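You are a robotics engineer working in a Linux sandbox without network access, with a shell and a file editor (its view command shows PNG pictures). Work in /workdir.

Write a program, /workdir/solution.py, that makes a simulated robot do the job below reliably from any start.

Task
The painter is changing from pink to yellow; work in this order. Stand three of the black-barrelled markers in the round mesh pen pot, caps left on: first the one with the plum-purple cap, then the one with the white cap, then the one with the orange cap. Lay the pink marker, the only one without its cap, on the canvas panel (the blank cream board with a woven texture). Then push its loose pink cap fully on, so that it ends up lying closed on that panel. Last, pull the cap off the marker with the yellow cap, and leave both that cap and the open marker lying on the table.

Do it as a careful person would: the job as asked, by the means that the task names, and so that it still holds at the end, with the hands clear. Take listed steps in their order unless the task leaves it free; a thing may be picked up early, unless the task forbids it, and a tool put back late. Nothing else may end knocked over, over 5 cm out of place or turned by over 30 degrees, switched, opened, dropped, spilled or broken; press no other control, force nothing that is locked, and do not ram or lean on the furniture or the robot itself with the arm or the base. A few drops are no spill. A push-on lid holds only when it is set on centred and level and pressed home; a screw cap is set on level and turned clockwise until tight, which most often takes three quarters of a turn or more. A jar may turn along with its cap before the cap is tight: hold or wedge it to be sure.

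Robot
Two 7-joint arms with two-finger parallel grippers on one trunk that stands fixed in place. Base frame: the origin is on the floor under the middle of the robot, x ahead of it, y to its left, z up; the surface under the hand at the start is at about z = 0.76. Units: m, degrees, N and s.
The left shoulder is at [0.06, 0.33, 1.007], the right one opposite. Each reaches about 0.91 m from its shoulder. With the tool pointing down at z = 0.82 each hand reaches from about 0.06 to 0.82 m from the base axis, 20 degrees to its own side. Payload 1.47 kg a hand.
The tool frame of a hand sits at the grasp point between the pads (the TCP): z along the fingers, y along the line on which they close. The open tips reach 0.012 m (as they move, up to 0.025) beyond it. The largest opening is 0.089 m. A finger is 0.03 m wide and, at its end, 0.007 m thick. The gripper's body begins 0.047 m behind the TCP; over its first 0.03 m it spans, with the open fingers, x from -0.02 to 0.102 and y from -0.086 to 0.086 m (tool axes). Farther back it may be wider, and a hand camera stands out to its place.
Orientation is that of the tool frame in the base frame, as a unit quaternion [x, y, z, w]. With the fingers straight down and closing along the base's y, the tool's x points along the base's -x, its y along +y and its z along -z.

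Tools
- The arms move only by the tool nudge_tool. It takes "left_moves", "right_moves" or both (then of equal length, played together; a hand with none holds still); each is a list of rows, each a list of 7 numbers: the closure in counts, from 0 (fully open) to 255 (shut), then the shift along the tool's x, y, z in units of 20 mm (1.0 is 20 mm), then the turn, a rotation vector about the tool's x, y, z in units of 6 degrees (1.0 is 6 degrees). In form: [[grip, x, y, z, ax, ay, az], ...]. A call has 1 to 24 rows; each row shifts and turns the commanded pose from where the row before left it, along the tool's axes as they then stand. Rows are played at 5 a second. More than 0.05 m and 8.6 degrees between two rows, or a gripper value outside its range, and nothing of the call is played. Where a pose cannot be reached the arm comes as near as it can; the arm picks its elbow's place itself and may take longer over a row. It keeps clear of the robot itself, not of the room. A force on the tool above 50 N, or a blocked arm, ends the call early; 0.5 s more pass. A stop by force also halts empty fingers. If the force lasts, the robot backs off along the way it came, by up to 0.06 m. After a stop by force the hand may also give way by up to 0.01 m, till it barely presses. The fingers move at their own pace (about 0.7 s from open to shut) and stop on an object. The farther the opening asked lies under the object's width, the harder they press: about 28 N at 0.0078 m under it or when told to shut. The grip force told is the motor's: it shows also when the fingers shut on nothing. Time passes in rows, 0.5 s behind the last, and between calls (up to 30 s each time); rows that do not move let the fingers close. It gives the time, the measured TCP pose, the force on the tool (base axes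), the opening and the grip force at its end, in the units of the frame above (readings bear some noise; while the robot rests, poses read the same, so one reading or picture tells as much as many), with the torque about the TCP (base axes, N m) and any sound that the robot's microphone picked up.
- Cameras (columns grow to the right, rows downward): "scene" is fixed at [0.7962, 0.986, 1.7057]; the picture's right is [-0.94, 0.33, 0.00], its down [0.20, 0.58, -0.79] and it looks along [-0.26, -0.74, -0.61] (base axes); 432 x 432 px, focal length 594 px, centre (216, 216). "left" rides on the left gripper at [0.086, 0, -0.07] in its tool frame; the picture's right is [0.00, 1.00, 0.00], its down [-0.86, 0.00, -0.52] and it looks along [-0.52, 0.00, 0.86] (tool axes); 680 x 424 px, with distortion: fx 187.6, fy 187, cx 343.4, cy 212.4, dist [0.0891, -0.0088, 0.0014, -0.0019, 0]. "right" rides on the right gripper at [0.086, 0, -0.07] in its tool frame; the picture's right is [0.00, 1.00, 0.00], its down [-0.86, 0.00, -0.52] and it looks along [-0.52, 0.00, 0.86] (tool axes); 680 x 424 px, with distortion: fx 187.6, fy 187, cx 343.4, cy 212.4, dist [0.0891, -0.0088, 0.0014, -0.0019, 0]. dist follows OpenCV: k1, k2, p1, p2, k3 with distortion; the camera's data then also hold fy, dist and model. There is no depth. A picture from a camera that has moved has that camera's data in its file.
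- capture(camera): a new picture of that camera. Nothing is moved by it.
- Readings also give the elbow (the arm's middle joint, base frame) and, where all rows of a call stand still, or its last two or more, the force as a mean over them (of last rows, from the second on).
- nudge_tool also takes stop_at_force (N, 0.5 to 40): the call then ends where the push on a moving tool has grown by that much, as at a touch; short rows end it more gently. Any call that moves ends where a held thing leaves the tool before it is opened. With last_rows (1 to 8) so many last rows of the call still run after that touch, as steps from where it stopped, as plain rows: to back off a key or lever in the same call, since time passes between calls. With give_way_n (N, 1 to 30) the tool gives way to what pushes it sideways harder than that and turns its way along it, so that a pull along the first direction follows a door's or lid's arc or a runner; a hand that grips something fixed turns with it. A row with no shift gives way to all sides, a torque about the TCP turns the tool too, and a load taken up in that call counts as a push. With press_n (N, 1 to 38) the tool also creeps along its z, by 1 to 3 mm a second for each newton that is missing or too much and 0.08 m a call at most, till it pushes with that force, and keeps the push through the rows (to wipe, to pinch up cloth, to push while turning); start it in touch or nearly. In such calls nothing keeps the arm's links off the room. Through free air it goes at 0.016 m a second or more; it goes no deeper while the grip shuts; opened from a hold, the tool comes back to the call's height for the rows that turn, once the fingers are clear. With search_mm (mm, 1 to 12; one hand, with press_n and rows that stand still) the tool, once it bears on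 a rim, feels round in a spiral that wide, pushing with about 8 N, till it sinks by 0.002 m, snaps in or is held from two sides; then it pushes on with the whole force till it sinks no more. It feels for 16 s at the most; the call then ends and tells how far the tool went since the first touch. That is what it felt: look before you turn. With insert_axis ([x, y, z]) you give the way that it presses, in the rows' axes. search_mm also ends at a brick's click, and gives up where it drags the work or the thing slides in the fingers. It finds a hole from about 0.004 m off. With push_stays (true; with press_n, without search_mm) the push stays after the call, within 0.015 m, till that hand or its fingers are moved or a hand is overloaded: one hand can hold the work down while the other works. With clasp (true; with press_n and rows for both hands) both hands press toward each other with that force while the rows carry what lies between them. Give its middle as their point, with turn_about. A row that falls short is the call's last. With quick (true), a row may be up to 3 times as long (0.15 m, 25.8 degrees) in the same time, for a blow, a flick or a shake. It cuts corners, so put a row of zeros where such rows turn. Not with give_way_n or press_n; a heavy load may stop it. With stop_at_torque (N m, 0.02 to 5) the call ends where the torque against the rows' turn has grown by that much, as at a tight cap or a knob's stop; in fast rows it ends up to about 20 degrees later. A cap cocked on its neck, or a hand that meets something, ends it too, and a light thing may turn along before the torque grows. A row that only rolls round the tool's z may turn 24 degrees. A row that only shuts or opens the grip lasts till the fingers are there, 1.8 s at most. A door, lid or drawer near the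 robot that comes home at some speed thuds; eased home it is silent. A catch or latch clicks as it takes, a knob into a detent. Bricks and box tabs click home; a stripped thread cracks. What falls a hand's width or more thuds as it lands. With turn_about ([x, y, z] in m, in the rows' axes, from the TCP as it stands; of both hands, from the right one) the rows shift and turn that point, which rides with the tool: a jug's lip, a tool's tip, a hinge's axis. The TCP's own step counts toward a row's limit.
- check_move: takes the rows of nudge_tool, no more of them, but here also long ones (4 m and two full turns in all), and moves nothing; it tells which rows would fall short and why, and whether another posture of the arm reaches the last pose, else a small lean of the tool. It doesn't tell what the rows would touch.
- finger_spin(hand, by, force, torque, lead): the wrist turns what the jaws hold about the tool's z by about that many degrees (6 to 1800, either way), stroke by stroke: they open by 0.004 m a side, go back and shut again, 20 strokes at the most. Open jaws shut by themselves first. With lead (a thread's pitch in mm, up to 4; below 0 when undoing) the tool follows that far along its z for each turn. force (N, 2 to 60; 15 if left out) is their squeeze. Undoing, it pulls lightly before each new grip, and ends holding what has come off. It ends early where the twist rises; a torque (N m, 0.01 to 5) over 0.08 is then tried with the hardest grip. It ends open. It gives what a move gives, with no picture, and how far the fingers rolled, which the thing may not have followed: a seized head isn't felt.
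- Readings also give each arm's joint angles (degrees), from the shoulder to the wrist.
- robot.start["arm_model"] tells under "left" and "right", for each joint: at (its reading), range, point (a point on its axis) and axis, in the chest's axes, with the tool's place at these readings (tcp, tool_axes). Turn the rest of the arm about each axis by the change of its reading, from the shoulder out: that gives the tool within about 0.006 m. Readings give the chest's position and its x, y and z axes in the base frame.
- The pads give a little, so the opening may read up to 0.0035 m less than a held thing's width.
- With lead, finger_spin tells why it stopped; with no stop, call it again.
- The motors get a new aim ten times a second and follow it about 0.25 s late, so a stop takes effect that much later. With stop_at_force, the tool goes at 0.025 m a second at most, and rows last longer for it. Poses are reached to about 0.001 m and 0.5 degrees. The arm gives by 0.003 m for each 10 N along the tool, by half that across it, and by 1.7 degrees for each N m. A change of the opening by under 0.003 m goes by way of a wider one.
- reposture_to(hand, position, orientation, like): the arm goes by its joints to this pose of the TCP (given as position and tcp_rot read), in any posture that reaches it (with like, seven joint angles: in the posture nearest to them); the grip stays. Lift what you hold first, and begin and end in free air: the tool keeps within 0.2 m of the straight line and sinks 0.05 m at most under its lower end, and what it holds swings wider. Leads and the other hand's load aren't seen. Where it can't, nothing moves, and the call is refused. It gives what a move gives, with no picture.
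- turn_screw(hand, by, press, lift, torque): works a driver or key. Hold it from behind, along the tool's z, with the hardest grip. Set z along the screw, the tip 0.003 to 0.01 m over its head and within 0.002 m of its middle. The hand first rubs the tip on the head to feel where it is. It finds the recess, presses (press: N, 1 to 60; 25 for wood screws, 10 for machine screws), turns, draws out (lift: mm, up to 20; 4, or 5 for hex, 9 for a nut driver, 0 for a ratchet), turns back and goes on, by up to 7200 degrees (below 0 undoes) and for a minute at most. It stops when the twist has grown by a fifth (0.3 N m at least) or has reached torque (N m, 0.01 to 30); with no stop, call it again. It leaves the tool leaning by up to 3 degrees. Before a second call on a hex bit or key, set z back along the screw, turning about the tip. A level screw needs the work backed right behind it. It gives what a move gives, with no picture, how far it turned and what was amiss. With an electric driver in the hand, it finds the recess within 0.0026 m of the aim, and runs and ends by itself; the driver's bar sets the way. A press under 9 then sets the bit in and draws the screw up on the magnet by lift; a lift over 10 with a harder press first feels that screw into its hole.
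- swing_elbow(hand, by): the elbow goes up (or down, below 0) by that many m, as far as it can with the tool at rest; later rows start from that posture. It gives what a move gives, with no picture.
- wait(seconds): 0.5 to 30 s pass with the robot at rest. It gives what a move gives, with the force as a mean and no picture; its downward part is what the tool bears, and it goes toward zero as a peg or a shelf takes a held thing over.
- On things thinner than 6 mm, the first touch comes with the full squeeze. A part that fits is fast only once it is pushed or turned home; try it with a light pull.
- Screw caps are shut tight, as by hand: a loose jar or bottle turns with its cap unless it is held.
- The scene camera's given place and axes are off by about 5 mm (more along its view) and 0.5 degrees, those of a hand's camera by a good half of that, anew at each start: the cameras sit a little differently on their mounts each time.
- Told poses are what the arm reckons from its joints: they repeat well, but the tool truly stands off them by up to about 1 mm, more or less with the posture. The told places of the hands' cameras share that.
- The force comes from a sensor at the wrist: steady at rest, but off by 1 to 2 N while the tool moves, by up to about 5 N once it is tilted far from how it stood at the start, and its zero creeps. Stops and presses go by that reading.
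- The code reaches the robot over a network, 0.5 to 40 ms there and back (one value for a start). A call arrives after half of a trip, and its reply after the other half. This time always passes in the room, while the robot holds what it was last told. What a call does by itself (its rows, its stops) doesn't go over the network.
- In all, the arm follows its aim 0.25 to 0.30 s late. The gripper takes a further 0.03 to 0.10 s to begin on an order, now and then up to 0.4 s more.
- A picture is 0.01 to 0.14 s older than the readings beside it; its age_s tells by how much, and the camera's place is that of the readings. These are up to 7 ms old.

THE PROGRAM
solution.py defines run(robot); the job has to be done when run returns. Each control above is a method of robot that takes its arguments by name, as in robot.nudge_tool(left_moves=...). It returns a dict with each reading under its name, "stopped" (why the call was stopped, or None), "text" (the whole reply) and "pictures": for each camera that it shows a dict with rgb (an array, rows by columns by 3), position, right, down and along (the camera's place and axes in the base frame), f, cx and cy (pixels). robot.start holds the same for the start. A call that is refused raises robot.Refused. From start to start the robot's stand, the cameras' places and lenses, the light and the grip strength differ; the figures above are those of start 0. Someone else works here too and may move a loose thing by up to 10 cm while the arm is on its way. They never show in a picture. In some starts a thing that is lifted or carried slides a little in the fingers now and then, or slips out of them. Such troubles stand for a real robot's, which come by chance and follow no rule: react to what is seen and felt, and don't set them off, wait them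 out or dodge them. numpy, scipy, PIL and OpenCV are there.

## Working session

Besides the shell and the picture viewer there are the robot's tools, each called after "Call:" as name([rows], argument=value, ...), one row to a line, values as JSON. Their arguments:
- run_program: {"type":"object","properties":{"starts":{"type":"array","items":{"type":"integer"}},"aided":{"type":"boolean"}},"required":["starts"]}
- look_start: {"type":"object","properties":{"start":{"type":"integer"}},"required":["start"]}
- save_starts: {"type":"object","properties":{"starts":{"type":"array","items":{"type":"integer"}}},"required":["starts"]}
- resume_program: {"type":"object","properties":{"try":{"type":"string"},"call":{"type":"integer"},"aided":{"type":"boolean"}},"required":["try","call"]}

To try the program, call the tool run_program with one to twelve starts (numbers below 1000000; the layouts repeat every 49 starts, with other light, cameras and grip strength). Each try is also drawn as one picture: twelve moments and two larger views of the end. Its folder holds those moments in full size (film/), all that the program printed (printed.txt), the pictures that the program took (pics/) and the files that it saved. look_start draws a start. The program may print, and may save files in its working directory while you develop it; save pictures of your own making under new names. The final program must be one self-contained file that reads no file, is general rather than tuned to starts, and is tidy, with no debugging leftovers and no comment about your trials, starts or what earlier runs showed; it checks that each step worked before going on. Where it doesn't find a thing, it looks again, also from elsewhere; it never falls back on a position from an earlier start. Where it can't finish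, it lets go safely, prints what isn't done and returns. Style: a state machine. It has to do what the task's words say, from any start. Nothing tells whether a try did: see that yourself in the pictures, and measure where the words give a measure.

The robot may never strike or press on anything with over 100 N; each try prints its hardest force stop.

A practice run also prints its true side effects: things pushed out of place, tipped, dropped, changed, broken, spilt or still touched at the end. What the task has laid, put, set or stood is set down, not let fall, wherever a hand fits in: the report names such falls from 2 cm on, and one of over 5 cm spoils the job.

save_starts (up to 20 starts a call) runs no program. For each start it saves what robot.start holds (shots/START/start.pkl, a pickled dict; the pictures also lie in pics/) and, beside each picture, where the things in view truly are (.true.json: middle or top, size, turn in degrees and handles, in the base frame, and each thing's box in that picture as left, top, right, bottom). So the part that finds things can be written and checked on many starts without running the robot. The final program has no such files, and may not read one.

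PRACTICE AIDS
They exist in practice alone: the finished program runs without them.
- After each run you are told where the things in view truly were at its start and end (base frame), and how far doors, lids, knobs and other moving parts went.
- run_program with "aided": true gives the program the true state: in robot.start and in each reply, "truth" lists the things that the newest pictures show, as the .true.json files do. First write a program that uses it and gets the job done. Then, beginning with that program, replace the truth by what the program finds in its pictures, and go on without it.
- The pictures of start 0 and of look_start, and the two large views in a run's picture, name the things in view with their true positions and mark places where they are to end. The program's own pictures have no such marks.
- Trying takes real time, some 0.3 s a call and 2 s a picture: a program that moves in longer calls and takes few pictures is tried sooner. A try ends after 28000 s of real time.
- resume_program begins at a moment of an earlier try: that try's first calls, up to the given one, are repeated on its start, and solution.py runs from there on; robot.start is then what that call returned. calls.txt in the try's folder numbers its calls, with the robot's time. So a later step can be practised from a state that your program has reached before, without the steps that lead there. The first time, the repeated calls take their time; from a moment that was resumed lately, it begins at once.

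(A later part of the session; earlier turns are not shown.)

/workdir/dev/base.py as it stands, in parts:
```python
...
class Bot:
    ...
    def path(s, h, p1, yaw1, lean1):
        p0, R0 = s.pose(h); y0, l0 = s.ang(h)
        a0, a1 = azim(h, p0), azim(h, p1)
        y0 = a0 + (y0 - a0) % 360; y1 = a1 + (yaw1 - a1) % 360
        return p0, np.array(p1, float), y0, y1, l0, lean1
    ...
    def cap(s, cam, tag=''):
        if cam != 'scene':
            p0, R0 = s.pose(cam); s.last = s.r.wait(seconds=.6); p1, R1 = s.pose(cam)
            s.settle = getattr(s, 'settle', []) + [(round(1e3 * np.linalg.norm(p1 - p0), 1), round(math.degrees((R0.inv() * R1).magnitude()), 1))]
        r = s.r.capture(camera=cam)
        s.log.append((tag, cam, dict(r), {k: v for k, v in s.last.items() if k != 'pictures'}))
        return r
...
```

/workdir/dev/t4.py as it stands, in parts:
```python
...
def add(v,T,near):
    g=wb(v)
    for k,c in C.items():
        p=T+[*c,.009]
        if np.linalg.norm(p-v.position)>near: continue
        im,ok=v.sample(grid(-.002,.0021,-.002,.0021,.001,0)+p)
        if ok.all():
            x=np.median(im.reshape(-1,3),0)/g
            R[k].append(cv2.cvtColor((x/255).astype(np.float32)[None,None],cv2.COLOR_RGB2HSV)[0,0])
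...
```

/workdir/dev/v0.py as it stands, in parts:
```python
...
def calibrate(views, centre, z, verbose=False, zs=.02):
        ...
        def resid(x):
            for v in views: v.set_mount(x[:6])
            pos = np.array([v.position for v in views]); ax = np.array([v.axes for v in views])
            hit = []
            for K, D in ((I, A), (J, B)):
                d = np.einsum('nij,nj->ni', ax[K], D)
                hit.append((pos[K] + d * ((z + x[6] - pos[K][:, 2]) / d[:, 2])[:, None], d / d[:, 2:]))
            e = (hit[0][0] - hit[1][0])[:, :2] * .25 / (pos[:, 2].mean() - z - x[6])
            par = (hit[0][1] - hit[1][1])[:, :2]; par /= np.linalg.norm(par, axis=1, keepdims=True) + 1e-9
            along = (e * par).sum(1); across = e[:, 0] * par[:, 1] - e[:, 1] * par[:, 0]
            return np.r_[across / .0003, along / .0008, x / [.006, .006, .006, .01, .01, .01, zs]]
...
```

```bash
mkdir -p /workdir/src && cd /workdir/src && cat > a_head.py <<'E'
"""Changes the painter's markers from pink to yellow.

A state machine: survey the table with the hand cameras, stand three markers in
the pen pot, lay the pink marker on the canvas panel and cap it there, then
uncap the yellow marker.  Every state looks or feels before it goes on.
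Lengths are in metres and angles in degrees, in the base frame unless noted.
"""
import math
from dataclasses import dataclass, replace

import cv2
import numpy as np
from scipy.optimize import least_squares
from scipy.spatial.transform import Rotation

# A marker, along its axis from the middle of the barrel towards the nib.
TAIL, RING, MOUTH, NECK, NIB = -0.062, -0.046, 0.029, 0.046, 0.062
CAP_LENGTH, CAP_RADIUS, BARREL_RADIUS = 0.041, 0.007, 0.006
CAP_END = MOUTH + CAP_LENGTH
POT_RADIUS, POT_HEIGHT, POT_FLOOR = 0.0385, 0.097, 0.003
PANEL_SIZE, PANEL_THICKNESS = (0.15, 0.10), 0.004

# Paint colours: hue, its spread, least saturation, least and greatest value.
PAINTS = {
    "plum": (-37, 11, 0.42, 0.17, 0.60),
    "pink": (-22, 10, 0.42, 0.48, 2.00),
    "orange": (13, 6, 0.60, 0.42, 2.00),
    "yellow": (51, 8, 0.55, 0.35, 2.00),
}

# The gripper and its camera, in the tool frame.
FULL_OPENING, FINGER_TIP, FINGER_HALF_WIDTH, FINGER_THICKNESS = 0.0888, 0.0253, 0.015, 0.007
CAMERA_PLACE = np.array([0.086, 0.0, -0.07])
FINGER_ROW = 230

HANDS = ("left", "right")
UP = np.array([0.0, 0.0, 1.0])


def direction(angle):
    """Level unit vector(s) at the given angle from the base's x axis."""
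    angle = np.radians(angle)
    return np.stack([np.cos(angle), np.sin(angle), np.zeros_like(angle)], -1)


def bearing(vector):
    return math.degrees(math.atan2(vector[1], vector[0]))


def wrap(angle):
    return (angle + 180) % 360 - 180


def unit(vector):
    return vector / np.linalg.norm(vector, axis=-1, keepdims=True)


def flat_distance(a, b):
    return np.linalg.norm((np.asarray(a) - np.asarray(b))[..., :2], axis=-1)


def at_height(point, z):
    return np.array([point[0], point[1], z])


def ramp(x, zero, one):
    return np.clip((x - zero) / (one - zero), 0, 1)


E
cat > b_see.py <<'E'
# ------------------------------------------------------------------ pictures

class View:
    """A hand camera's picture, with the means to read it at places in the room."""

    def __init__(self, picture, mount, opening=0.0):
        self.rgb = np.asarray(picture["rgb"], np.float32) / 255
        self.opening = opening
        self.told_position = np.array(picture["position"], float)
        axes = np.array([picture["right"], picture["down"], picture["along"]], float).T
        self.told_axes = Rotation.from_matrix(axes).as_matrix()
        self.focal = np.array([picture["f"], picture.get("fy", picture["f"])], float)
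        self.centre = np.array([picture["cx"], picture["cy"]], float) - 0.5
        self.distortion = np.array(picture.get("dist", np.zeros(5)), float)
        self.remount(mount)

    def remount(self, mount):
        """Corrects the told pose by a shift and a turn in the camera's own axes."""
        self.position = self.told_position + self.told_axes @ mount[:3]
        self.axes = self.told_axes @ Rotation.from_rotvec(mount[3:6]).as_matrix()

    def balance(self, table_z):
        """Removes the colour cast, taking the table and its papers for grey."""
        colours, seen = self.sample(Grid.around(self.position, 0.3, 0.006).points(table_z))
        colours = colours[seen & (colours.max(-1) < 0.98) & (colours.min(-1) > 0.06)]
        if len(colours) > 200:
            cast = np.log(colours / colours[:, 1:2])
            grey = np.abs(cast - np.median(cast, 0)).max(1) < 0.12
            gains = np.exp(np.average(cast[grey], axis=0, weights=colours[grey, 1]))
            clipped = self.rgb.min(-1, keepdims=True) > 0.93
            self.rgb = np.where(clipped, self.rgb, self.rgb / gains).astype(np.float32)
        return self

    def project(self, points):
        local = (points - self.position) @ self.axes
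        x, y = (np.clip(local[..., i] / np.maximum(local[..., 2], 1e-4), -2.2, 2.2) for i in (0, 1))
        k1, k2, p1, p2, k3 = self.distortion
        r2 = np.minimum(x * x + y * y, 5)
        gain = 1 + r2 * (k1 + r2 * (k2 + r2 * k3))
        u = x * gain + 2 * p1 * x * y + p2 * (r2 + 2 * x * x)
        v = y * gain + p1 * (r2 + 2 * y * y) + 2 * p2 * x * y
        return np.stack([u, v], -1) * self.focal + self.centre

    def sample(self, points, interpolation=cv2.INTER_LINEAR):
        """Colours at a 2-D array of points, and which are in view past the fingers."""
        pixels = self.project(points).astype(np.float32)
        u, v = pixels[..., 0], pixels[..., 1]
        rows, columns = self.rgb.shape[:2]
        aside = np.abs(u - self.centre[0])
        beside_fingers = v < FINGER_ROW + 0.6 * np.maximum(aside - 135, 0)
        between_fingers = (aside < 720 * self.opening - 6) & (v < 350)
        seen = (u > 1) & (v > 1) & (u < columns - 2) & (v < rows - 2) & (beside_fingers | between_fingers)
        return cv2.remap(self.rgb, u, v, interpolation), seen


@dataclass
class Grid:
    """A level raster: rows run along x and columns along y."""
    corner: np.ndarray
    shape: tuple
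    step: float

    @classmethod
    def around(cls, centre, radius, step):
        count = int(2 * radius / step) + 1
        return cls(np.array(centre[:2], float) - radius, (count, count), step)

    @classmethod
    def between(cls, low, high, step):
        return cls(np.array(low, float), tuple(int(n) for n in np.subtract(high, low) / step), step)

    def point(self, cell, z):
        return at_height(self.corner + self.step * np.asarray(cell), z)

    def points(self, z):
        cells = np.indices(self.shape).transpose(1, 2, 0)
        return np.dstack([self.corner + self.step * cells, np.full(self.shape, z)])

    def read(self, image, points):
        """The raster's values at the points, zero outside it."""
        cells = np.rint((points[..., :2] - self.corner) / self.step).astype(int)
        inside = ((cells >= 0) & (cells < self.shape)).all(-1)
        cells[~inside] = 0
        return image[cells[..., 0], cells[..., 1]] * inside

    def blur(self, image, sigma):
        return cv2.GaussianBlur(image.astype(np.float32), (0, 0), sigma / self.step)

    def disc(self, radius):
        size = 2 * round(radius / self.step) + 1
        return cv2.getStructuringElement(cv2.MORPH_ELLIPSE, (size, size))

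    def peaks(self, image, spacing, least, most):
        tops = np.argwhere((image >= cv2.dilate(image, self.disc(spacing))) & (image > least))
        return tops[np.argsort(-image[tuple(tops.T)])[:most]]


def top_view(views, grid, z):
    """The plane at height z from above, each spot taken from the view that shows it best."""
    points = grid.points(z)
    image, best = np.zeros(points.shape, np.float32), np.zeros(grid.shape)
    for view in views:
        colours, seen = view.sample(points)
        merit = seen * (view.position[2] - z) / ((points - view.position) ** 2).sum(-1)
        image[merit > best] = colours[merit > best]
        best = np.maximum(best, merit)
    return image, best > 0


def hsv(image):
    return cv2.split(cv2.cvtColor(np.clip(image, 0, None).astype(np.float32), cv2.COLOR_RGB2HSV))


def paint_likeness(image, paint, lenient=False):
    """How much each pixel looks like the paint (None: any paint), from 0 to 1."""
    hue, saturation, value = hsv(image)
    if paint == "white":
        return ramp(saturation, 0.30 if lenient else 0.20, 0.10) * ramp(value, 0.25, 0.55)
    if paint is None:
        return ramp(saturation, 0.2, 0.4) * ramp(value, 0.12, 0.25)
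    middle, spread, least_saturation, darkest, brightest = PAINTS[paint]
    if lenient:
        spread, least_saturation, darkest = 1.6 * spread, 0.65 * least_saturation, 0.75 * darkest
    return (np.exp(-0.5 * (wrap(hue - middle) / spread) ** 2)
            * ramp(saturation, 0.5 * least_saturation, least_saturation)
            * ramp(value, 0.6 * darkest, darkest) * ramp(value, brightest + 0.2, brightest))


def blackness(image):
    _, saturation, value = hsv(image)
    return ramp(value, 0.48, 0.24) * ramp(saturation * value, 0.16, 0.08)


# --------------------------------------------------------- camera calibration

def match_spots(views, centre, z):
    """Pairs of sight lines (in told camera axes) to the same spots near the table."""
    patch, search = 9, 14
    grid, border = Grid.around(centre, 0.2, 0.001), patch + search
    points, tops, pairs = grid.points(z), [], []
    for view in views:
        colours, seen = view.sample(points, cv2.INTER_CUBIC)
        seen &= np.linalg.norm(points - view.position, axis=-1) < 1.6 * (view.position[2] - z)
        inner = cv2.erode(seen.astype(np.uint8), np.ones((2 * border + 1,) * 2, np.uint8), borderValue=0)
        tops.append((grid.blur(np.sqrt(255 * colours.mean(-1).clip(0) + 10), 0.0008), inner))
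    for i, j in zip(*np.triu_indices(len(views), 1)):
        (first, first_seen), (second, second_seen) = tops[i], tops[j]
        corners = cv2.goodFeaturesToTrack(first, 120, 0.003, 9, mask=first_seen & second_seen, blockSize=7)
        for c, r in [] if corners is None else corners.reshape(-1, 2).astype(int):
            fit = cv2.matchTemplate(second[r - border:r + border + 1, c - border:c + border + 1],
                                    first[r - patch:r + patch + 1, c - patch:c + patch + 1], cv2.TM_CCOEFF_NORMED)
            offset = sharp_peak(fit)
            if offset is not None:
                spots = grid.point((r, c), z), grid.point((r, c) + offset - search, z)
                lines = [(spot - views[k].position) @ views[k].axes for spot, k in zip(spots, (i, j))]
                pairs.append((i, j, *lines))
    return pairs


def sharp_peak(fit):
    """Sub-pixel place of a high and well-defined correlation peak, or None."""
    r, c = np.unravel_index(fit.argmax(), fit.shape)
    if fit[r, c] < 0.85 or min(r, c) == 0 or max(r, c) == len(fit) - 1:
        return None
    n = fit[r - 1:r + 2, c - 1:c + 2]
    slope = np.array([n[2, 1] - n[0, 1], n[1, 2] - n[1, 0]]) / 2
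    mixed = (n[2, 2] + n[0, 0] - n[0, 2] - n[2, 0]) / 4
    bend = np.array([[n[2, 1] + n[0, 1] - 2 * n[1, 1], mixed], [mixed, n[1, 2] + n[1, 0] - 2 * n[1, 1]]])
    if np.linalg.eigvalsh(bend).max() > -0.008:
        return None
    return np.array([r, c]) - np.linalg.solve(bend, slope)


def calibrate(views, centre, table_z, table_doubt):
    """The camera's mounting error and the table's height that make the views agree."""
    doubts = np.array([0.006] * 3 + [0.01] * 3 + [table_doubt])
    guess = np.zeros(7)

    def misfit(x):
        for view in views:
            view.remount(x)
        places, axes = np.array([v.position for v in views]), np.array([v.axes for v in views])
        depths = table_z + x[6] - places[:, 2]
        spots, slants = [], []
        for index, lines in ((firsts, first_lines), (seconds, second_lines)):
            lines = np.einsum("nij,nj->ni", axes[index], lines)
            slants.append(lines[:, :2] / lines[:, 2:])
            spots.append(places[index, :2] + slants[-1] * depths[index, None])
        gap, parallax = (spots[0] - spots[1]) / depths.mean(), unit(slants[0] - slants[1] + 1e-9)
        across = gap[:, 0] * parallax[:, 1] - gap[:, 1] * parallax[:, 0]
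        return np.r_[across / 0.0012, (gap * parallax).sum(1) / 0.0032, x / doubts]

    for _ in range(2):
        pairs = match_spots(views, centre, table_z + guess[6])
        if len(pairs) < 30:
            return None
        firsts, seconds, first_lines, second_lines = (np.array(column) for column in zip(*pairs))
        for loss in ("soft_l1", "cauchy"):
            guess = least_squares(misfit, guess, loss=loss, x_scale=0.001).x
        misfit(guess)
    return guess[:6], table_z + guess[6]


# ------------------------------------------------------------- finding things

@dataclass(frozen=True)
class Kind:
    """What to look for: a 'capped' marker, an 'open' marker or a loose 'cap'."""
    paint: str
    form: str

    @property
    def span(self):
        return {"capped": (TAIL, CAP_END), "open": (TAIL, NIB), "cap": (-CAP_LENGTH / 2, CAP_LENGTH / 2)}[self.form]

    @property
    def radius(self):
        return CAP_RADIUS if self.form == "cap" else BARREL_RADIUS

    def __str__(self):
        return f"{self.paint} cap" if self.form == "cap" else f"{self.form} {self.paint} marker"


@dataclass
class Rod:
    """A marker or cap in the room.  Its axis points to the nib, or to a loose cap's mouth."""
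    kind: Kind
    centre: np.ndarray
    axis: np.ndarray
    score: float = 1.0

    @property
    def heading(self):
        return bearing(self.axis)

    def at(self, station):
        return self.centre + np.multiply.outer(station, self.axis)

    def distance(self, points):
        """Level distance of points from the rod's axis."""
        return flat_distance(points, self.at(np.clip((points - self.centre) @ self.axis, *self.kind.span)))


def likeness_maps(image, seen, paint):
    return {"paint": paint_likeness(image, paint) * seen, "ring": paint_likeness(image, paint, True) * seen,
            "black": blackness(image) * seen, "white": paint_likeness(image, "white", True) * seen}


def rod_score(kind, read):
    """How well rods match their kind; read(map, stations, offsets) gives arrays [rod, station, offset]."""
    def mean(name, first, last, offsets=(-0.003, 0, 0.003)):
        return read(name, np.arange(first, last + 1e-6, 0.004), np.array(offsets)).mean((1, 2))

    def cap_paint(first, last):
        """A cap may be smeared with black along one side."""
        stripes = read("paint", np.arange(first, last, 0.004), np.arange(-0.005, 0.0051, 0.0025)).mean(1)
        return 0.5 * stripes.mean(1) + 0.5 * stripes.max(1) if kind.paint != "white" else stripes.mean(1)

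    if kind.form == "cap":
        around = (mean("paint", -0.016, 0.016, (-0.012, 0.012)) + mean("paint", -0.032, -0.028) / 2
                  + mean("paint", 0.028, 0.032) / 2)
        return np.minimum(cap_paint(-0.016, 0), cap_paint(0.002, 0.018)) * ramp(around, 1.0, 0.1)
    across, near_ring = np.array([-0.003, 0, 0.003]), RING + np.arange(-0.003, 0.0031, 0.001)
    band = read("ring", near_ring, across)
    beside = np.minimum(*(read("black", near_ring + shift, across).mean(2) for shift in (-0.006, 0.006)))
    ring = ((band.min(2) + band.mean(2)) / 2 * beside).max(1)
    barrel = np.minimum(mean("black", -0.038, -0.006), mean("black", -0.004, 0.022))
    if kind.form == "capped":
        front = np.minimum(cap_paint(0.034, 0.05), cap_paint(0.05, 0.066))
    else:
        front = mean("black", 0.026, 0.04) * ramp(mean("white", 0.049, 0.053, (-0.001, 0.001)), -0.2, 0.7)
    return np.sqrt(ramp(ring, 0, 0.6)) * ramp(barrel, 0.2, 0.75) * front


def find_rods(views, grid, z, kind, least=0.3):
    """All lying rods of a kind whose axis is near height z, the likeliest first."""
    image, seen = top_view(views, grid, z + 0.003)
    maps = likeness_maps(image, seen, kind.paint)
    if kind.form == "cap":
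        seeds, seed_station = grid.peaks(grid.blur(maps["paint"], 0.008), 0.004, 0.1, 60), 0.0
    else:
        spots = grid.blur(maps["ring"], 0.002) - grid.blur(maps["ring"], 0.005)
        seeds, seed_station = grid.peaks(spots * grid.blur(maps["black"], 0.005), 0.002, 0.015, 200), RING
    axes, sides = direction(np.arange(0.0, 360, 2)), direction(np.arange(90.0, 450, 2))
    rods = []
    for seed in seeds:
        centres = grid.point(seed, z) - seed_station * axes

        def read(name, stations, offsets):
            return grid.read(maps[name], centres[:, None, None] + stations[:, None, None] * axes[:, None, None]
                             + offsets[:, None] * sides[:, None, None])

        scores = rod_score(kind, read)
        best = sum(np.roll(scores, shift) for shift in (-1, 0, 1)).argmax()
        if scores[best] > least:
            rods.append(Rod(kind, centres[best], axes[best], float(scores[best])))
    distinct = []
    for rod in sorted(rods, key=lambda rod: -rod.score):
        if all(flat_distance(rod.centre, other.centre) > 0.009 for other in distinct):
            distinct.append(rod)
    return distinct


def strip(view, rod, stations, offsets, rise=0.0):
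    """The picture straightened along a rod: colours [station, offset], and which are seen."""
    side = unit(np.cross(UP, rod.axis))
    return view.sample(rod.at(stations)[:, None] + offsets[:, None] * side + rise * UP, cv2.INTER_CUBIC)


def centre_across(view, rod):
    """Moves and turns a lying rod so that its flanks fall on the edges in the picture."""
    step, offsets = 0.0002, np.arange(-0.016, 0.01601, 0.0002)
    parts = [("paint", -0.016, -0.002, CAP_RADIUS, 1), ("paint", 0.002, 0.016, CAP_RADIUS, 1)]
    if rod.kind.form != "cap":
        parts = [("black", first, first + 0.014, BARREL_RADIUS, 1) for first in (-0.038, -0.022, -0.006, 0.01)]
        parts += [("black", -0.057, -0.051, BARREL_RADIUS - 0.0003, 0.7), ("ring", -0.049, -0.042, BARREL_RADIUS, 1)]
        if rod.kind.form == "capped":
            parts += [("paint", 0.036, 0.05, CAP_RADIUS, 0.5), ("paint", 0.05, 0.064, CAP_RADIUS, 0.5)]
        else:
            parts += [("black", 0.035, 0.044, BARREL_RADIUS - 0.001, 0.7)]
    middle = sum(rod.kind.span) / 2
    shifts, slopes = np.meshgrid(np.arange(-0.005, 0.00501, 0.0001), np.arange(-0.12, 0.1201, 0.002))
    total = np.zeros(shifts.shape)
    for cue, first, last, radius, weight in parts:
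        colours, seen = strip(view, rod, np.arange(first, last, 0.0005), offsets)
        if seen[:, np.abs(offsets) < 0.009].mean() < 0.9 or (cue != "black" and rod.kind.paint == "white"):
            continue
        if cue == "black":
            profile = -np.percentile(colours.max(-1), 25, axis=0)
        else:
            chroma = paint_likeness(colours, rod.kind.paint, True) * np.ptp(colours, axis=-1)
            profile = np.percentile(chroma, 85 if cue == "ring" else 60, axis=0)
        rising = np.gradient(cv2.GaussianBlur(profile[:, None], (0, 0), 0.0006 / step)[:, 0])
        lines = shifts + slopes * ((first + last) / 2 - middle)
        edges = np.interp(lines - radius, offsets, rising), -np.interp(lines + radius, offsets, rising)
        edges = [np.clip(edge, 0, None) for edge in edges]
        total += weight * (np.sqrt(edges[0] * edges[1]) + 0.15 * (edges[0] + edges[1]))
    best = np.unravel_index(total.argmax(), total.shape)
    side = np.cross(UP, rod.axis)
    axis = unit(rod.axis + slopes[best] * side)
    return replace(rod, centre=rod.at(middle) + shifts[best] * side - middle * axis, axis=axis)


def centre_along(view, rod):
    """Slides a lying rod along its axis so that its bands fall on those in the picture."""
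    stations, shifts = np.arange(-0.085, 0.085, 0.00025), np.arange(-0.01, 0.01, 0.00025)
    colours, seen = strip(view, rod, stations, np.arange(-0.003, 0.0031, 0.001), rod.kind.radius - 0.0005)
    maps = {name: image.mean(1) for name, image in likeness_maps(colours, seen, rod.kind.paint).items()}

    def mean(name, first, last):
        return np.interp(shifts[:, None] + np.linspace(first, last, 12), stations, maps[name]).mean(1)

    def edge(name, station):
        return mean(name, station - 0.003, station) - mean(name, station, station + 0.003)

    if rod.kind.form == "cap":
        far = -np.sign((view.position - rod.centre) @ rod.axis)
        fit = far * edge("ring", far * CAP_LENGTH / 2)
    else:
        fit = edge("ring", RING + 0.0017) - edge("ring", RING - 0.0017)
        fit += edge("black", MOUTH if rod.kind.form == "capped" else NECK)
    return replace(rod, centre=rod.at(shifts[fit.argmax()]))


def score_in(view, kind, centres, axes, sides):
    """rod_score of rods in any attitude, read from the side that faces the camera."""
    def read(name, stations, offsets):
        points = centres[:, None] + stations[:, None] * axes[:, None]
        facing = view.position - points
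        facing = unit(facing - (facing * axes[:, None]).sum(-1, keepdims=True) * axes[:, None])
        points = (points + 0.8 * kind.radius * facing)[:, :, None] + offsets[:, None] * sides[:, None, None]
        colours, seen = view.sample(points.reshape(len(centres), -1, 3))
        return likeness_maps(colours, seen, kind.paint)[name].reshape(points.shape[:3])
    return rod_score(kind, read)


def sharpen(view, rod):
    """The exact pose of a lying rod from a close view, scored anew."""
    for _ in range(2):
        rod = centre_along(view, centre_across(view, rod))
    rod = centre_across(view, rod)
    score = score_in(view, rod.kind, rod.centre[None], rod.axis[None], np.cross(UP, rod.axis)[None])
    return replace(rod, score=float(score[0]))


def end_brightness(view, cap):
    """Which end of a lying cap faces the camera, and its brightness beside the cap's: the mouth is dark."""
    near = np.sign((view.position - cap.centre) @ cap.axis)
    spots = np.arange(-0.002, 0.0021, 0.001)
    face = (cap.at(near * CAP_LENGTH / 2) + spots[:, None, None] * UP + spots[:, None] * np.cross(UP, cap.axis))
    body, _ = strip(view, cap, np.arange(-0.015, 0.015, 0.002), np.arange(-0.005, 0.0051, 0.001), 0.005)
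    darkest = min(np.median(view.sample(face + shift * cap.axis)[0].max(-1)) for shift in np.arange(-3, 4) * 0.001)
    return near, darkest / np.percentile(body.max(-1), 80)


def find_pot(views, grid, table_z):
    """The middle of the pot's foot and the strength of its pale, round rim in the views."""
    reach = round((POT_RADIUS + 0.01) / grid.step)
    radii = np.hypot(*(np.indices((2 * reach + 1,) * 2) - reach)) * grid.step
    rim, outside = (np.exp(-0.5 * ((radii - r) / max(grid.step, 0.0008)) ** 2).astype(np.float32)
                    for r in (POT_RADIUS, POT_RADIUS + 0.007))
    rim, outside = rim / rim.sum(), outside / outside.sum()
    points = grid.points(table_z + POT_HEIGHT)
    total, weights = np.zeros(grid.shape, np.float32), np.full(grid.shape, 0.2, np.float32)
    for view in views:
        colours, seen = view.sample(points)
        seen &= np.linalg.norm(points - view.position, axis=-1) < 2.2 * (view.position[2] - points[0, 0, 2])
        ridges = cv2.morphologyEx(colours.min(-1), cv2.MORPH_TOPHAT, grid.disc(0.004))
        ridges = ramp(ridges, 0.03, 0.15).astype(np.float32) * seen
        share = cv2.filter2D(seen.astype(np.float32), -1, rim, borderType=cv2.BORDER_CONSTANT)
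        total += (share > 0.55) * cv2.filter2D(ridges, -1, rim - outside, borderType=cv2.BORDER_CONSTANT)
        weights += (share > 0.55) * share
    strength = total / weights
    cell = np.unravel_index(strength.argmax(), grid.shape)
    return grid.point(cell, table_z), float(strength[cell])


def find_panel(views, grid, table_z):
    """The pale rectangle of the panel's size: its middle, the heading of its long side, and a score."""
    z = table_z + PANEL_THICKNESS
    image, seen = top_view(views, grid, z)
    _, saturation, value = hsv(image)
    pale = (ramp(value, 0.35, 0.55) * ramp(saturation, 0.35, 0.25) * seen).astype(np.float32)
    whole = cv2.morphologyEx(pale, cv2.MORPH_CLOSE, grid.disc(0.009))
    reach = round(0.11 / grid.step)
    offsets = (np.indices((2 * reach + 1,) * 2).transpose(1, 2, 0) - reach) * grid.step
    best = (None, 0.0, -1.0)
    for heading in np.arange(0.0, 180, 3):
        sides = [np.abs(offsets @ direction(heading + turn)[:2]) - size / 2 for turn, size in zip((0, 90), PANEL_SIZE)]
        out = np.maximum(*sides)
        inner, frame, outer = out < 0, (out < 0) & (out > -0.008), (out > 0) & (out < 0.008)
        kernel = (0.4 * inner / inner.sum() + 0.6 * frame / frame.sum() - 1.0 * outer / outer.sum())
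        fit = cv2.filter2D(whole, -1, kernel.astype(np.float32), borderType=cv2.BORDER_CONSTANT)
        if fit.max() > best[2]:
            best = (grid.point(np.unravel_index(fit.argmax(), grid.shape), z), heading, float(fit.max()))
    return best


E
cat > ../dev/mk.py <<'E'
import glob
src=''.join(open(f).read() for f in sorted(glob.glob('/workdir/src/[a-z]_*.py')))
open('/workdir/dev/sol.py','w').write(src)
E
cd ../dev; python3 mk.py; cat > data.py <<'E'
import sys,os,pickle,time; sys.path.insert(0,'/workdir/dev')
from sol import *
np.set_printoptions(suppress=True,linewidth=200,precision=2)
U=direction
def load(run,force=False):
    L=pickle.load(open(f'/workdir/runs/{run}/log.pkl','rb'))
    f=f'/tmp/cal_{run}.pkl'
    if force or not os.path.exists(f):
        M={h:calibrate([View(l[2]['pictures'][h],np.zeros(6)) for l in L if l[0]=='survey' and l[1]==h],c,.76,1e-5)[0] for h,c in (('left',(.58,.15)),('right',(.58,-.15)))}
        pickle.dump(M,open(f,'wb'))
        if force: print({h:(m[:3]*1e3,np.degrees(m[3:])) for h,m in M.items()})
    M=pickle.load(open(f,'rb'))
    return L[0][3],[(l[0],l[1],View(l[2]['pictures'][l[1]],M[l[1]],l[3][l[1]+'_opening']).balance(.76)) for l in L[1:]]
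TR={'plum':([-.076,.0625,.007],67.3),'white':([-.062,.049,.008],69.3),'orange':([.028,-.194,.007],57.4),'yellow':([.023,-.144,.007],56.5),'pink':([-.014,-.089,.006],70),'cap':([-.042,-.039,.008],-3)}
KIND={n:Kind(n,'capped') for n in TR}; KIND['pink']=Kind('pink','open'); KIND['cap']=Kind('pink','cap')
def rel(r,T,n):
    c,hd=TR[n]; d=r.centre-T-c
    return '(%.1f %.1f %.1f s%.2f)'%(d@U(hd)*1e3,d@U(hd+90)*1e3,wrap(r.heading-hd),r.score)
E
cat > t5.py <<'E'
from data import *
G=Grid.between((.22,-.5),(.92,.55),.001)
for run in ('007_start1','007_start2','007_start21','007_start25'):
    T,V=load(run,True); S=[v for n,h,v in V if n=='survey']
    for n in TR:
        t=time.time(); R=find_rods(S,G,.767,KIND[n],.1); print(' ',n,[rel(r,T,n) for r in R[:3]],'%.1fs'%(time.time()-t),end=' | ')
        for m,h,v in V:
            if m==n or (m,n)==('plum','white'):
                R=find_rods([v],Grid.around(T+TR[n][0],.17,.001),.767,KIND[n],.1)
                print(rel(sharpen(v,R[0]),T,n) if R else None,end=' ')
                if n=='cap': print('%d %.2f'%end_brightness(v,sharpen(v,R[0])),end=' ')
        print()
    t=time.time(); p,s=find_pot(S,Grid.between((.22,-.5),(.92,.55),.0015),.76); print('  pot',(p-T-[-.24,-.15,0])*1e3,s,time.time()-t)
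    p,s=find_pot([v for n,h,v in V if n=='pot'],Grid.around(p,.16,.001),.76); print('  pot',(p-T-[-.24,-.15,0])*1e3,s)
    t=time.time(); p,hd,s=find_panel(S,Grid.between((.22,-.5),(.92,.55),.002),.76); print('  panel',(p-T-[-.29,.1,0])*1e3,hd,s,time.time()-t)
E
python3 t5.py
```

```text
{'left': (array([ 1.12,  0.73, -2.32]), array([-0.08, -0.04, -0.03])), 'right': (array([-0.53, -1.35,  5.58]), array([ 0.05,  0.39, -0.13]))}
  plum ['(-0.9 1.0 -1.3 s1.00)'] 1.4s | (-1.2 0.8 -0.4 s0.98) (-1.4 0.7 -0.5 s0.98) 
  white ['(145.0 -86.6 -33.3 s1.00)', '(-3.6 17.9 20.7 s0.95)', '(111.5 -35.6 162.7 s0.90)'] 1.8s | (-49.5 1.1 179.5 s0.32) (-103.0 -42.6 81.4 s0.62) 
  orange ['(0.8 -1.2 0.6 s0.94)', '(96.3 -90.5 6.6 s0.42)', '(33.7 -49.5 88.6 s0.11)'] 1.5s | (-1.1 -0.6 -0.1 s0.95) (-0.3 0.2 1.0 s0.98) 
  yellow ['(-0.3 0.5 1.5 s0.63)', '(-17.2 2.5 1.5 s0.12)', '(-50.6 -48.9 81.5 s0.10)'] 1.9s | (-1.8 -1.9 -1.8 s0.84) 
  pink ['(-6.3 -24.9 -30.0 s1.00)', '(-18.0 -9.1 -12.0 s0.91)', '(-11.6 -47.2 22.0 s0.80)'] 1.5s | (-0.2 -0.2 -0.4 s0.92) (-13.5 -31.9 -44.3 s0.19) 
  cap ['(3.0 -0.8 -3.0 s0.96)', '(30.4 69.7 155.0 s0.28)'] 1.2s | (-0.2 -1.1 -2.3 s0.95) 1 0.28 (-0.2 -1.0 177.7 s0.98) 1 0.59 
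  pot [-0.5 -2.5  0. ] 0.6475964784622192 1.0711421966552734
  pot [-0.5 -2.5  0. ] 0.8024000525474548
  panel [-2. -2.  4.] 90.0 0.9166327714920044 0.9786980152130127
{'left': (array([ 0.08, -1.52,  2.3 ]), array([ 0.39, -0.1 , -0.23])), 'right': (array([2.33, 0.95, 1.89]), array([ 0.07,  0.21, -0.28]))}
  plum ['(0.8 -0.5 -1.3 s0.99)'] 1.3s | (0.5 -0.0 -0.5 s0.96) (0.1 -0.3 -0.7 s0.94) 
  white ['(-520.4 -175.0 126.7 s1.00)', '(-506.0 -171.7 146.7 s0.99)', '(-545.6 -195.9 102.7 s0.89)'] 1.7s | (-27.2 15.0 163.3 s0.75) (85.2 13.2 139.3 s1.00) 
  orange ['(2.3 -2.1 2.6 s0.98)', '(97.7 -91.5 8.6 s0.63)', '(92.8 -0.4 -171.4 s0.22)'] 1.5s | (1.5 -1.3 1.0 s0.96) (0.9 -0.6 0.9 s0.98) 
  yellow ['(1.9 -4.4 -0.5 s0.78)', '(-57.2 -51.1 77.5 s0.10)'] 1.3s | (0.0 -3.0 -0.8 s0.86) 
  pink ['(-3.6 -26.0 -28.0 s1.00)', '(-222.4 -41.3 24.0 s0.78)', '(-8.0 -54.2 16.0 s0.77)'] 1.3s | (-4.9 -23.0 -29.6 s0.86) (-11.8 -33.5 -44.7 s0.17) 
  cap ['(0.1 -1.0 175.0 s0.97)', '(100.8 44.3 -3.0 s0.36)', '(88.8 44.7 -177.0 s0.35)'] 1.2s | (0.5 -0.1 -2.8 s0.96) 1 0.23 (0.7 -0.0 177.2 s0.95) 1 0.63 
  pot [-0.  -1.5  0. ] 0.6089196801185608 1.0676488876342773
  pot [ 2.  -1.5  0. ] 0.7999700903892517
  panel [-2.  0.  4.] 90.0 0.9468544721603394 1.2256557941436768
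{'left': (array([ 1.64, -2.85, -3.94]), array([-0.13, -0.23,  0.1 ])), 'right': (array([-1.53, -2.88, -1.25]), array([-0.13, -0.  ,  0.09]))}
  plum ['(0.6 -2.7 -1.3 s0.99)'] 1.2s | (0.2 -3.0 -0.5 s0.96) (-0.1 -2.7 -0.5 s0.98) 
  white ['(-509.2 -171.9 146.7 s1.00)', '(-108.3 -45.2 86.7 s1.00)', '(145.2 -92.9 -33.3 s0.96)'] 1.8s | (-107.0 -37.7 103.7 s0.00) (-116.6 -18.6 70.4 s0.72) 
  orange ['(1.0 -3.4 0.6 s0.99)', '(97.4 -92.9 8.6 s0.53)', '(74.0 12.8 -3.4 s0.12)'] 1.7s | (-0.0 -3.2 -0.1 s0.99) (0.4 -1.8 0.9 s0.99) 
  yellow ['(0.8 -2.7 -0.5 s0.83)', '(-32.6 -48.2 105.5 s0.17)', '(-16.4 -0.5 1.5 s0.11)'] 1.8s | (-0.7 -4.1 -2.0 s0.83) 
  pink ['(-7.1 -27.3 -34.0 s1.00)', '(-92.3 -41.9 146.0 s0.75)', '(-221.9 -42.4 20.0 s0.74)'] 1.7s | (-0.2 -2.0 -0.6 s1.00) (-7.2 -26.3 -32.0 s0.81) 
  cap ['(7.1 -2.6 -11.0 s0.92)', '(100.0 40.3 1.0 s0.43)', '(35.4 69.9 155.0 s0.32)'] 1.6s | (3.4 -1.9 177.0 s0.96) -1 0.29 (1.6 -1.8 177.5 s0.98) 1 0.59 
  pot [ 2.5 -2.5  0. ] 0.6660211682319641 1.1946372985839844
  pot [ 2.5 -2.5  0. ] 0.7887822389602661
  panel [ 4. -2.  4.] 90.0 0.9410557746887207 1.2508184909820557
{'left': (array([ 4.35,  1.95, -1.99]), array([-0.11,  0.14,  0.28])), 'right': (array([-0.81, -1.08, -2.09]), array([ 0.17, -0.09,  0.1 ]))}
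  plum ['(1.4 -2.9 0.7 s0.94)'] 1.5s | (1.0 -1.0 -0.4 s0.96) (0.4 -1.3 -0.7 s0.95) 
  white ['(-509.2 -170.9 144.7 s1.00)', '(-553.0 -197.2 110.7 s1.00)', '(-576.9 -209.7 116.7 s1.00)'] 2.4s | (-104.1 -48.3 104.1 s0.00) (0.7 -1.4 -0.6 s0.96) 
  orange ['(2.7 -2.3 0.6 s0.98)', '(96.9 -92.0 8.6 s0.71)', '(94.2 -1.3 -173.4 s0.21)'] 1.5s | (0.7 -1.9 -0.2 s0.97) (1.4 -0.4 0.3 s0.98) 
  yellow ['(1.9 -4.4 -0.5 s0.81)', '(-50.6 -48.9 81.5 s0.19)', '(-15.0 -2.4 -0.5 s0.12)'] 1.5s | (0.2 -3.1 -1.8 s0.87) 
  pink ['(-3.0 -24.7 -28.0 s1.00)', '(-89.5 -39.9 144.0 s0.74)', '(-223.7 -40.7 24.0 s0.70)'] 1.3s | (-5.3 -23.6 -29.7 s0.92) (-5.9 -24.8 -31.9 s0.88) 
  cap ['(2.0 -0.9 177.0 s0.99)', '(-20.9 150.1 75.0 s0.45)', '(35.4 68.9 155.0 s0.22)'] 1.5s | (2.0 0.5 177.0 s0.99) -1 0.28 (1.6 0.4 177.7 s0.99) 1 0.80 
  pot [-0.   1.5  0. ] 0.6444385647773743 1.6483323574066162
  pot [ 1.  -0.5  0. ] 0.7781201004981995
  panel [2. 0. 4.] 90.0 0.9101159572601318 1.2328827381134033
```

```bash
cd /workdir; ls -la . src dev runs; wc -l src/* dev/*.py
```

```text
.:
total 44
drwxr-xr-x  8 agent agent 4096 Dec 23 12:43 .
drwxr-xr-x 22 root  root  4096 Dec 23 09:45 ..
drwxr-xr-x  2 agent agent 4096 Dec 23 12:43 dev
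drwxr-xr-x  2 agent agent 4096 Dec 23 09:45 pics
drwxr-xr-x 15 agent agent 4096 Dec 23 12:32 runs
drwxr-xr-x 37 agent agent 4096 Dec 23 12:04 shots
-rw-r--r--  1 agent agent 5154 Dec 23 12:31 solution.py
drwxr-xr-x  2 agent agent 4096 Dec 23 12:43 src
drwxr-xr-x  3 agent agent 4096 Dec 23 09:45 start0
-rw-r--r--  1 agent agent  928 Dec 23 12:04 tools_list.py

dev:
total 92
drwxr-xr-x 2 agent agent  4096 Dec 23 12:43 .
drwxr-xr-x 8 agent agent  4096 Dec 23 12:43 ..
-rw-r--r-- 1 agent agent  3372 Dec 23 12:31 base.py
-rw-r--r-- 1 agent agent  1191 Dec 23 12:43 data.py
-rw-r--r-- 1 agent agent  1124 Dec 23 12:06 e1.py
-rw-r--r-- 1 agent agent  1552 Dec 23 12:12 e2.py
-rw-r--r-- 1 agent agent  3665 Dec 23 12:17 e3.py
-rw-r--r-- 1 agent agent  1782 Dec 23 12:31 e4.py
-rw-r--r-- 1 agent agent   137 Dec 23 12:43 mk.py
-rw-r--r-- 1 agent agent 23922 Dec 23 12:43 sol.py
-rw-r--r-- 1 agent agent   428 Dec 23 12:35 t0.py
-rw-r--r-- 1 agent agent  1740 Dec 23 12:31 t1.py
-rw-r--r-- 1 agent agent   476 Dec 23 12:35 t2.py
-rw-r--r-- 1 agent agent  1240 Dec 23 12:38 t3.py
-rw-r--r-- 1 agent agent  1220 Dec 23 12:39 t4.py
-rw-r--r-- 1 agent agent  1062 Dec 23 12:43 t5.py
-rw-r--r-- 1 agent agent  5531 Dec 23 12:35 v0.py

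runs:
total 60
drwxr-xr-x 15 agent agent 4096 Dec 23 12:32 .
drwxr-xr-x  8 agent agent 4096 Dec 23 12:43 ..
drwxr-xr-x  4 agent agent 4096 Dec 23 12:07 003_start0
drwxr-xr-x  4 agent agent 4096 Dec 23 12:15 004_start21
drwxr-xr-x  4 agent agent 4096 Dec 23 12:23 005_start4
drwxr-xr-x  4 agent agent 4096 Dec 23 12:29 006_start0
drwxr-xr-x  4 agent agent 4096 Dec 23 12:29 006_start1
drwxr-xr-x  4 agent agent 4096 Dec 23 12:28 006_start2
drwxr-xr-x  4 agent agent 4096 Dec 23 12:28 006_start21
drwxr-xr-x  4 agent agent 4096 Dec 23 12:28 006_start25
drwxr-xr-x  4 agent agent 4096 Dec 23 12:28 006_start3
drwxr-xr-x  4 agent agent 4096 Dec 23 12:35 007_start1
drwxr-xr-x  4 agent agent 4096 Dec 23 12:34 007_start2
drwxr-xr-x  4 agent agent 4096 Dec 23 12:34 007_start21
drwxr-xr-x  4 agent agent 4096 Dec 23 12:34 007_start25

src:
total 36
drwxr-xr-x 2 agent agent  4096 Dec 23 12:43 .
drwxr-xr-x 8 agent agent  4096 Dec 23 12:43 ..
-rw-r--r-- 1 agent agent  2079 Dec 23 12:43 a_head.py
-rw-r--r-- 1 agent agent 21843 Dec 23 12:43 b_see.py
   69 src/a_head.py
  438 src/b_see.py
   63 dev/base.py
   18 dev/data.py
   24 dev/e1.py
   26 dev/e2.py
   70 dev/e3.py
   24 dev/e4.py
    3 dev/mk.py
  507 dev/sol.py
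    9 dev/t0.py
   29 dev/t1.py
   13 dev/t2.py
   29 dev/t3.py
   23 dev/t4.py
   15 dev/t5.py
   96 dev/v0.py
 1456 total
```

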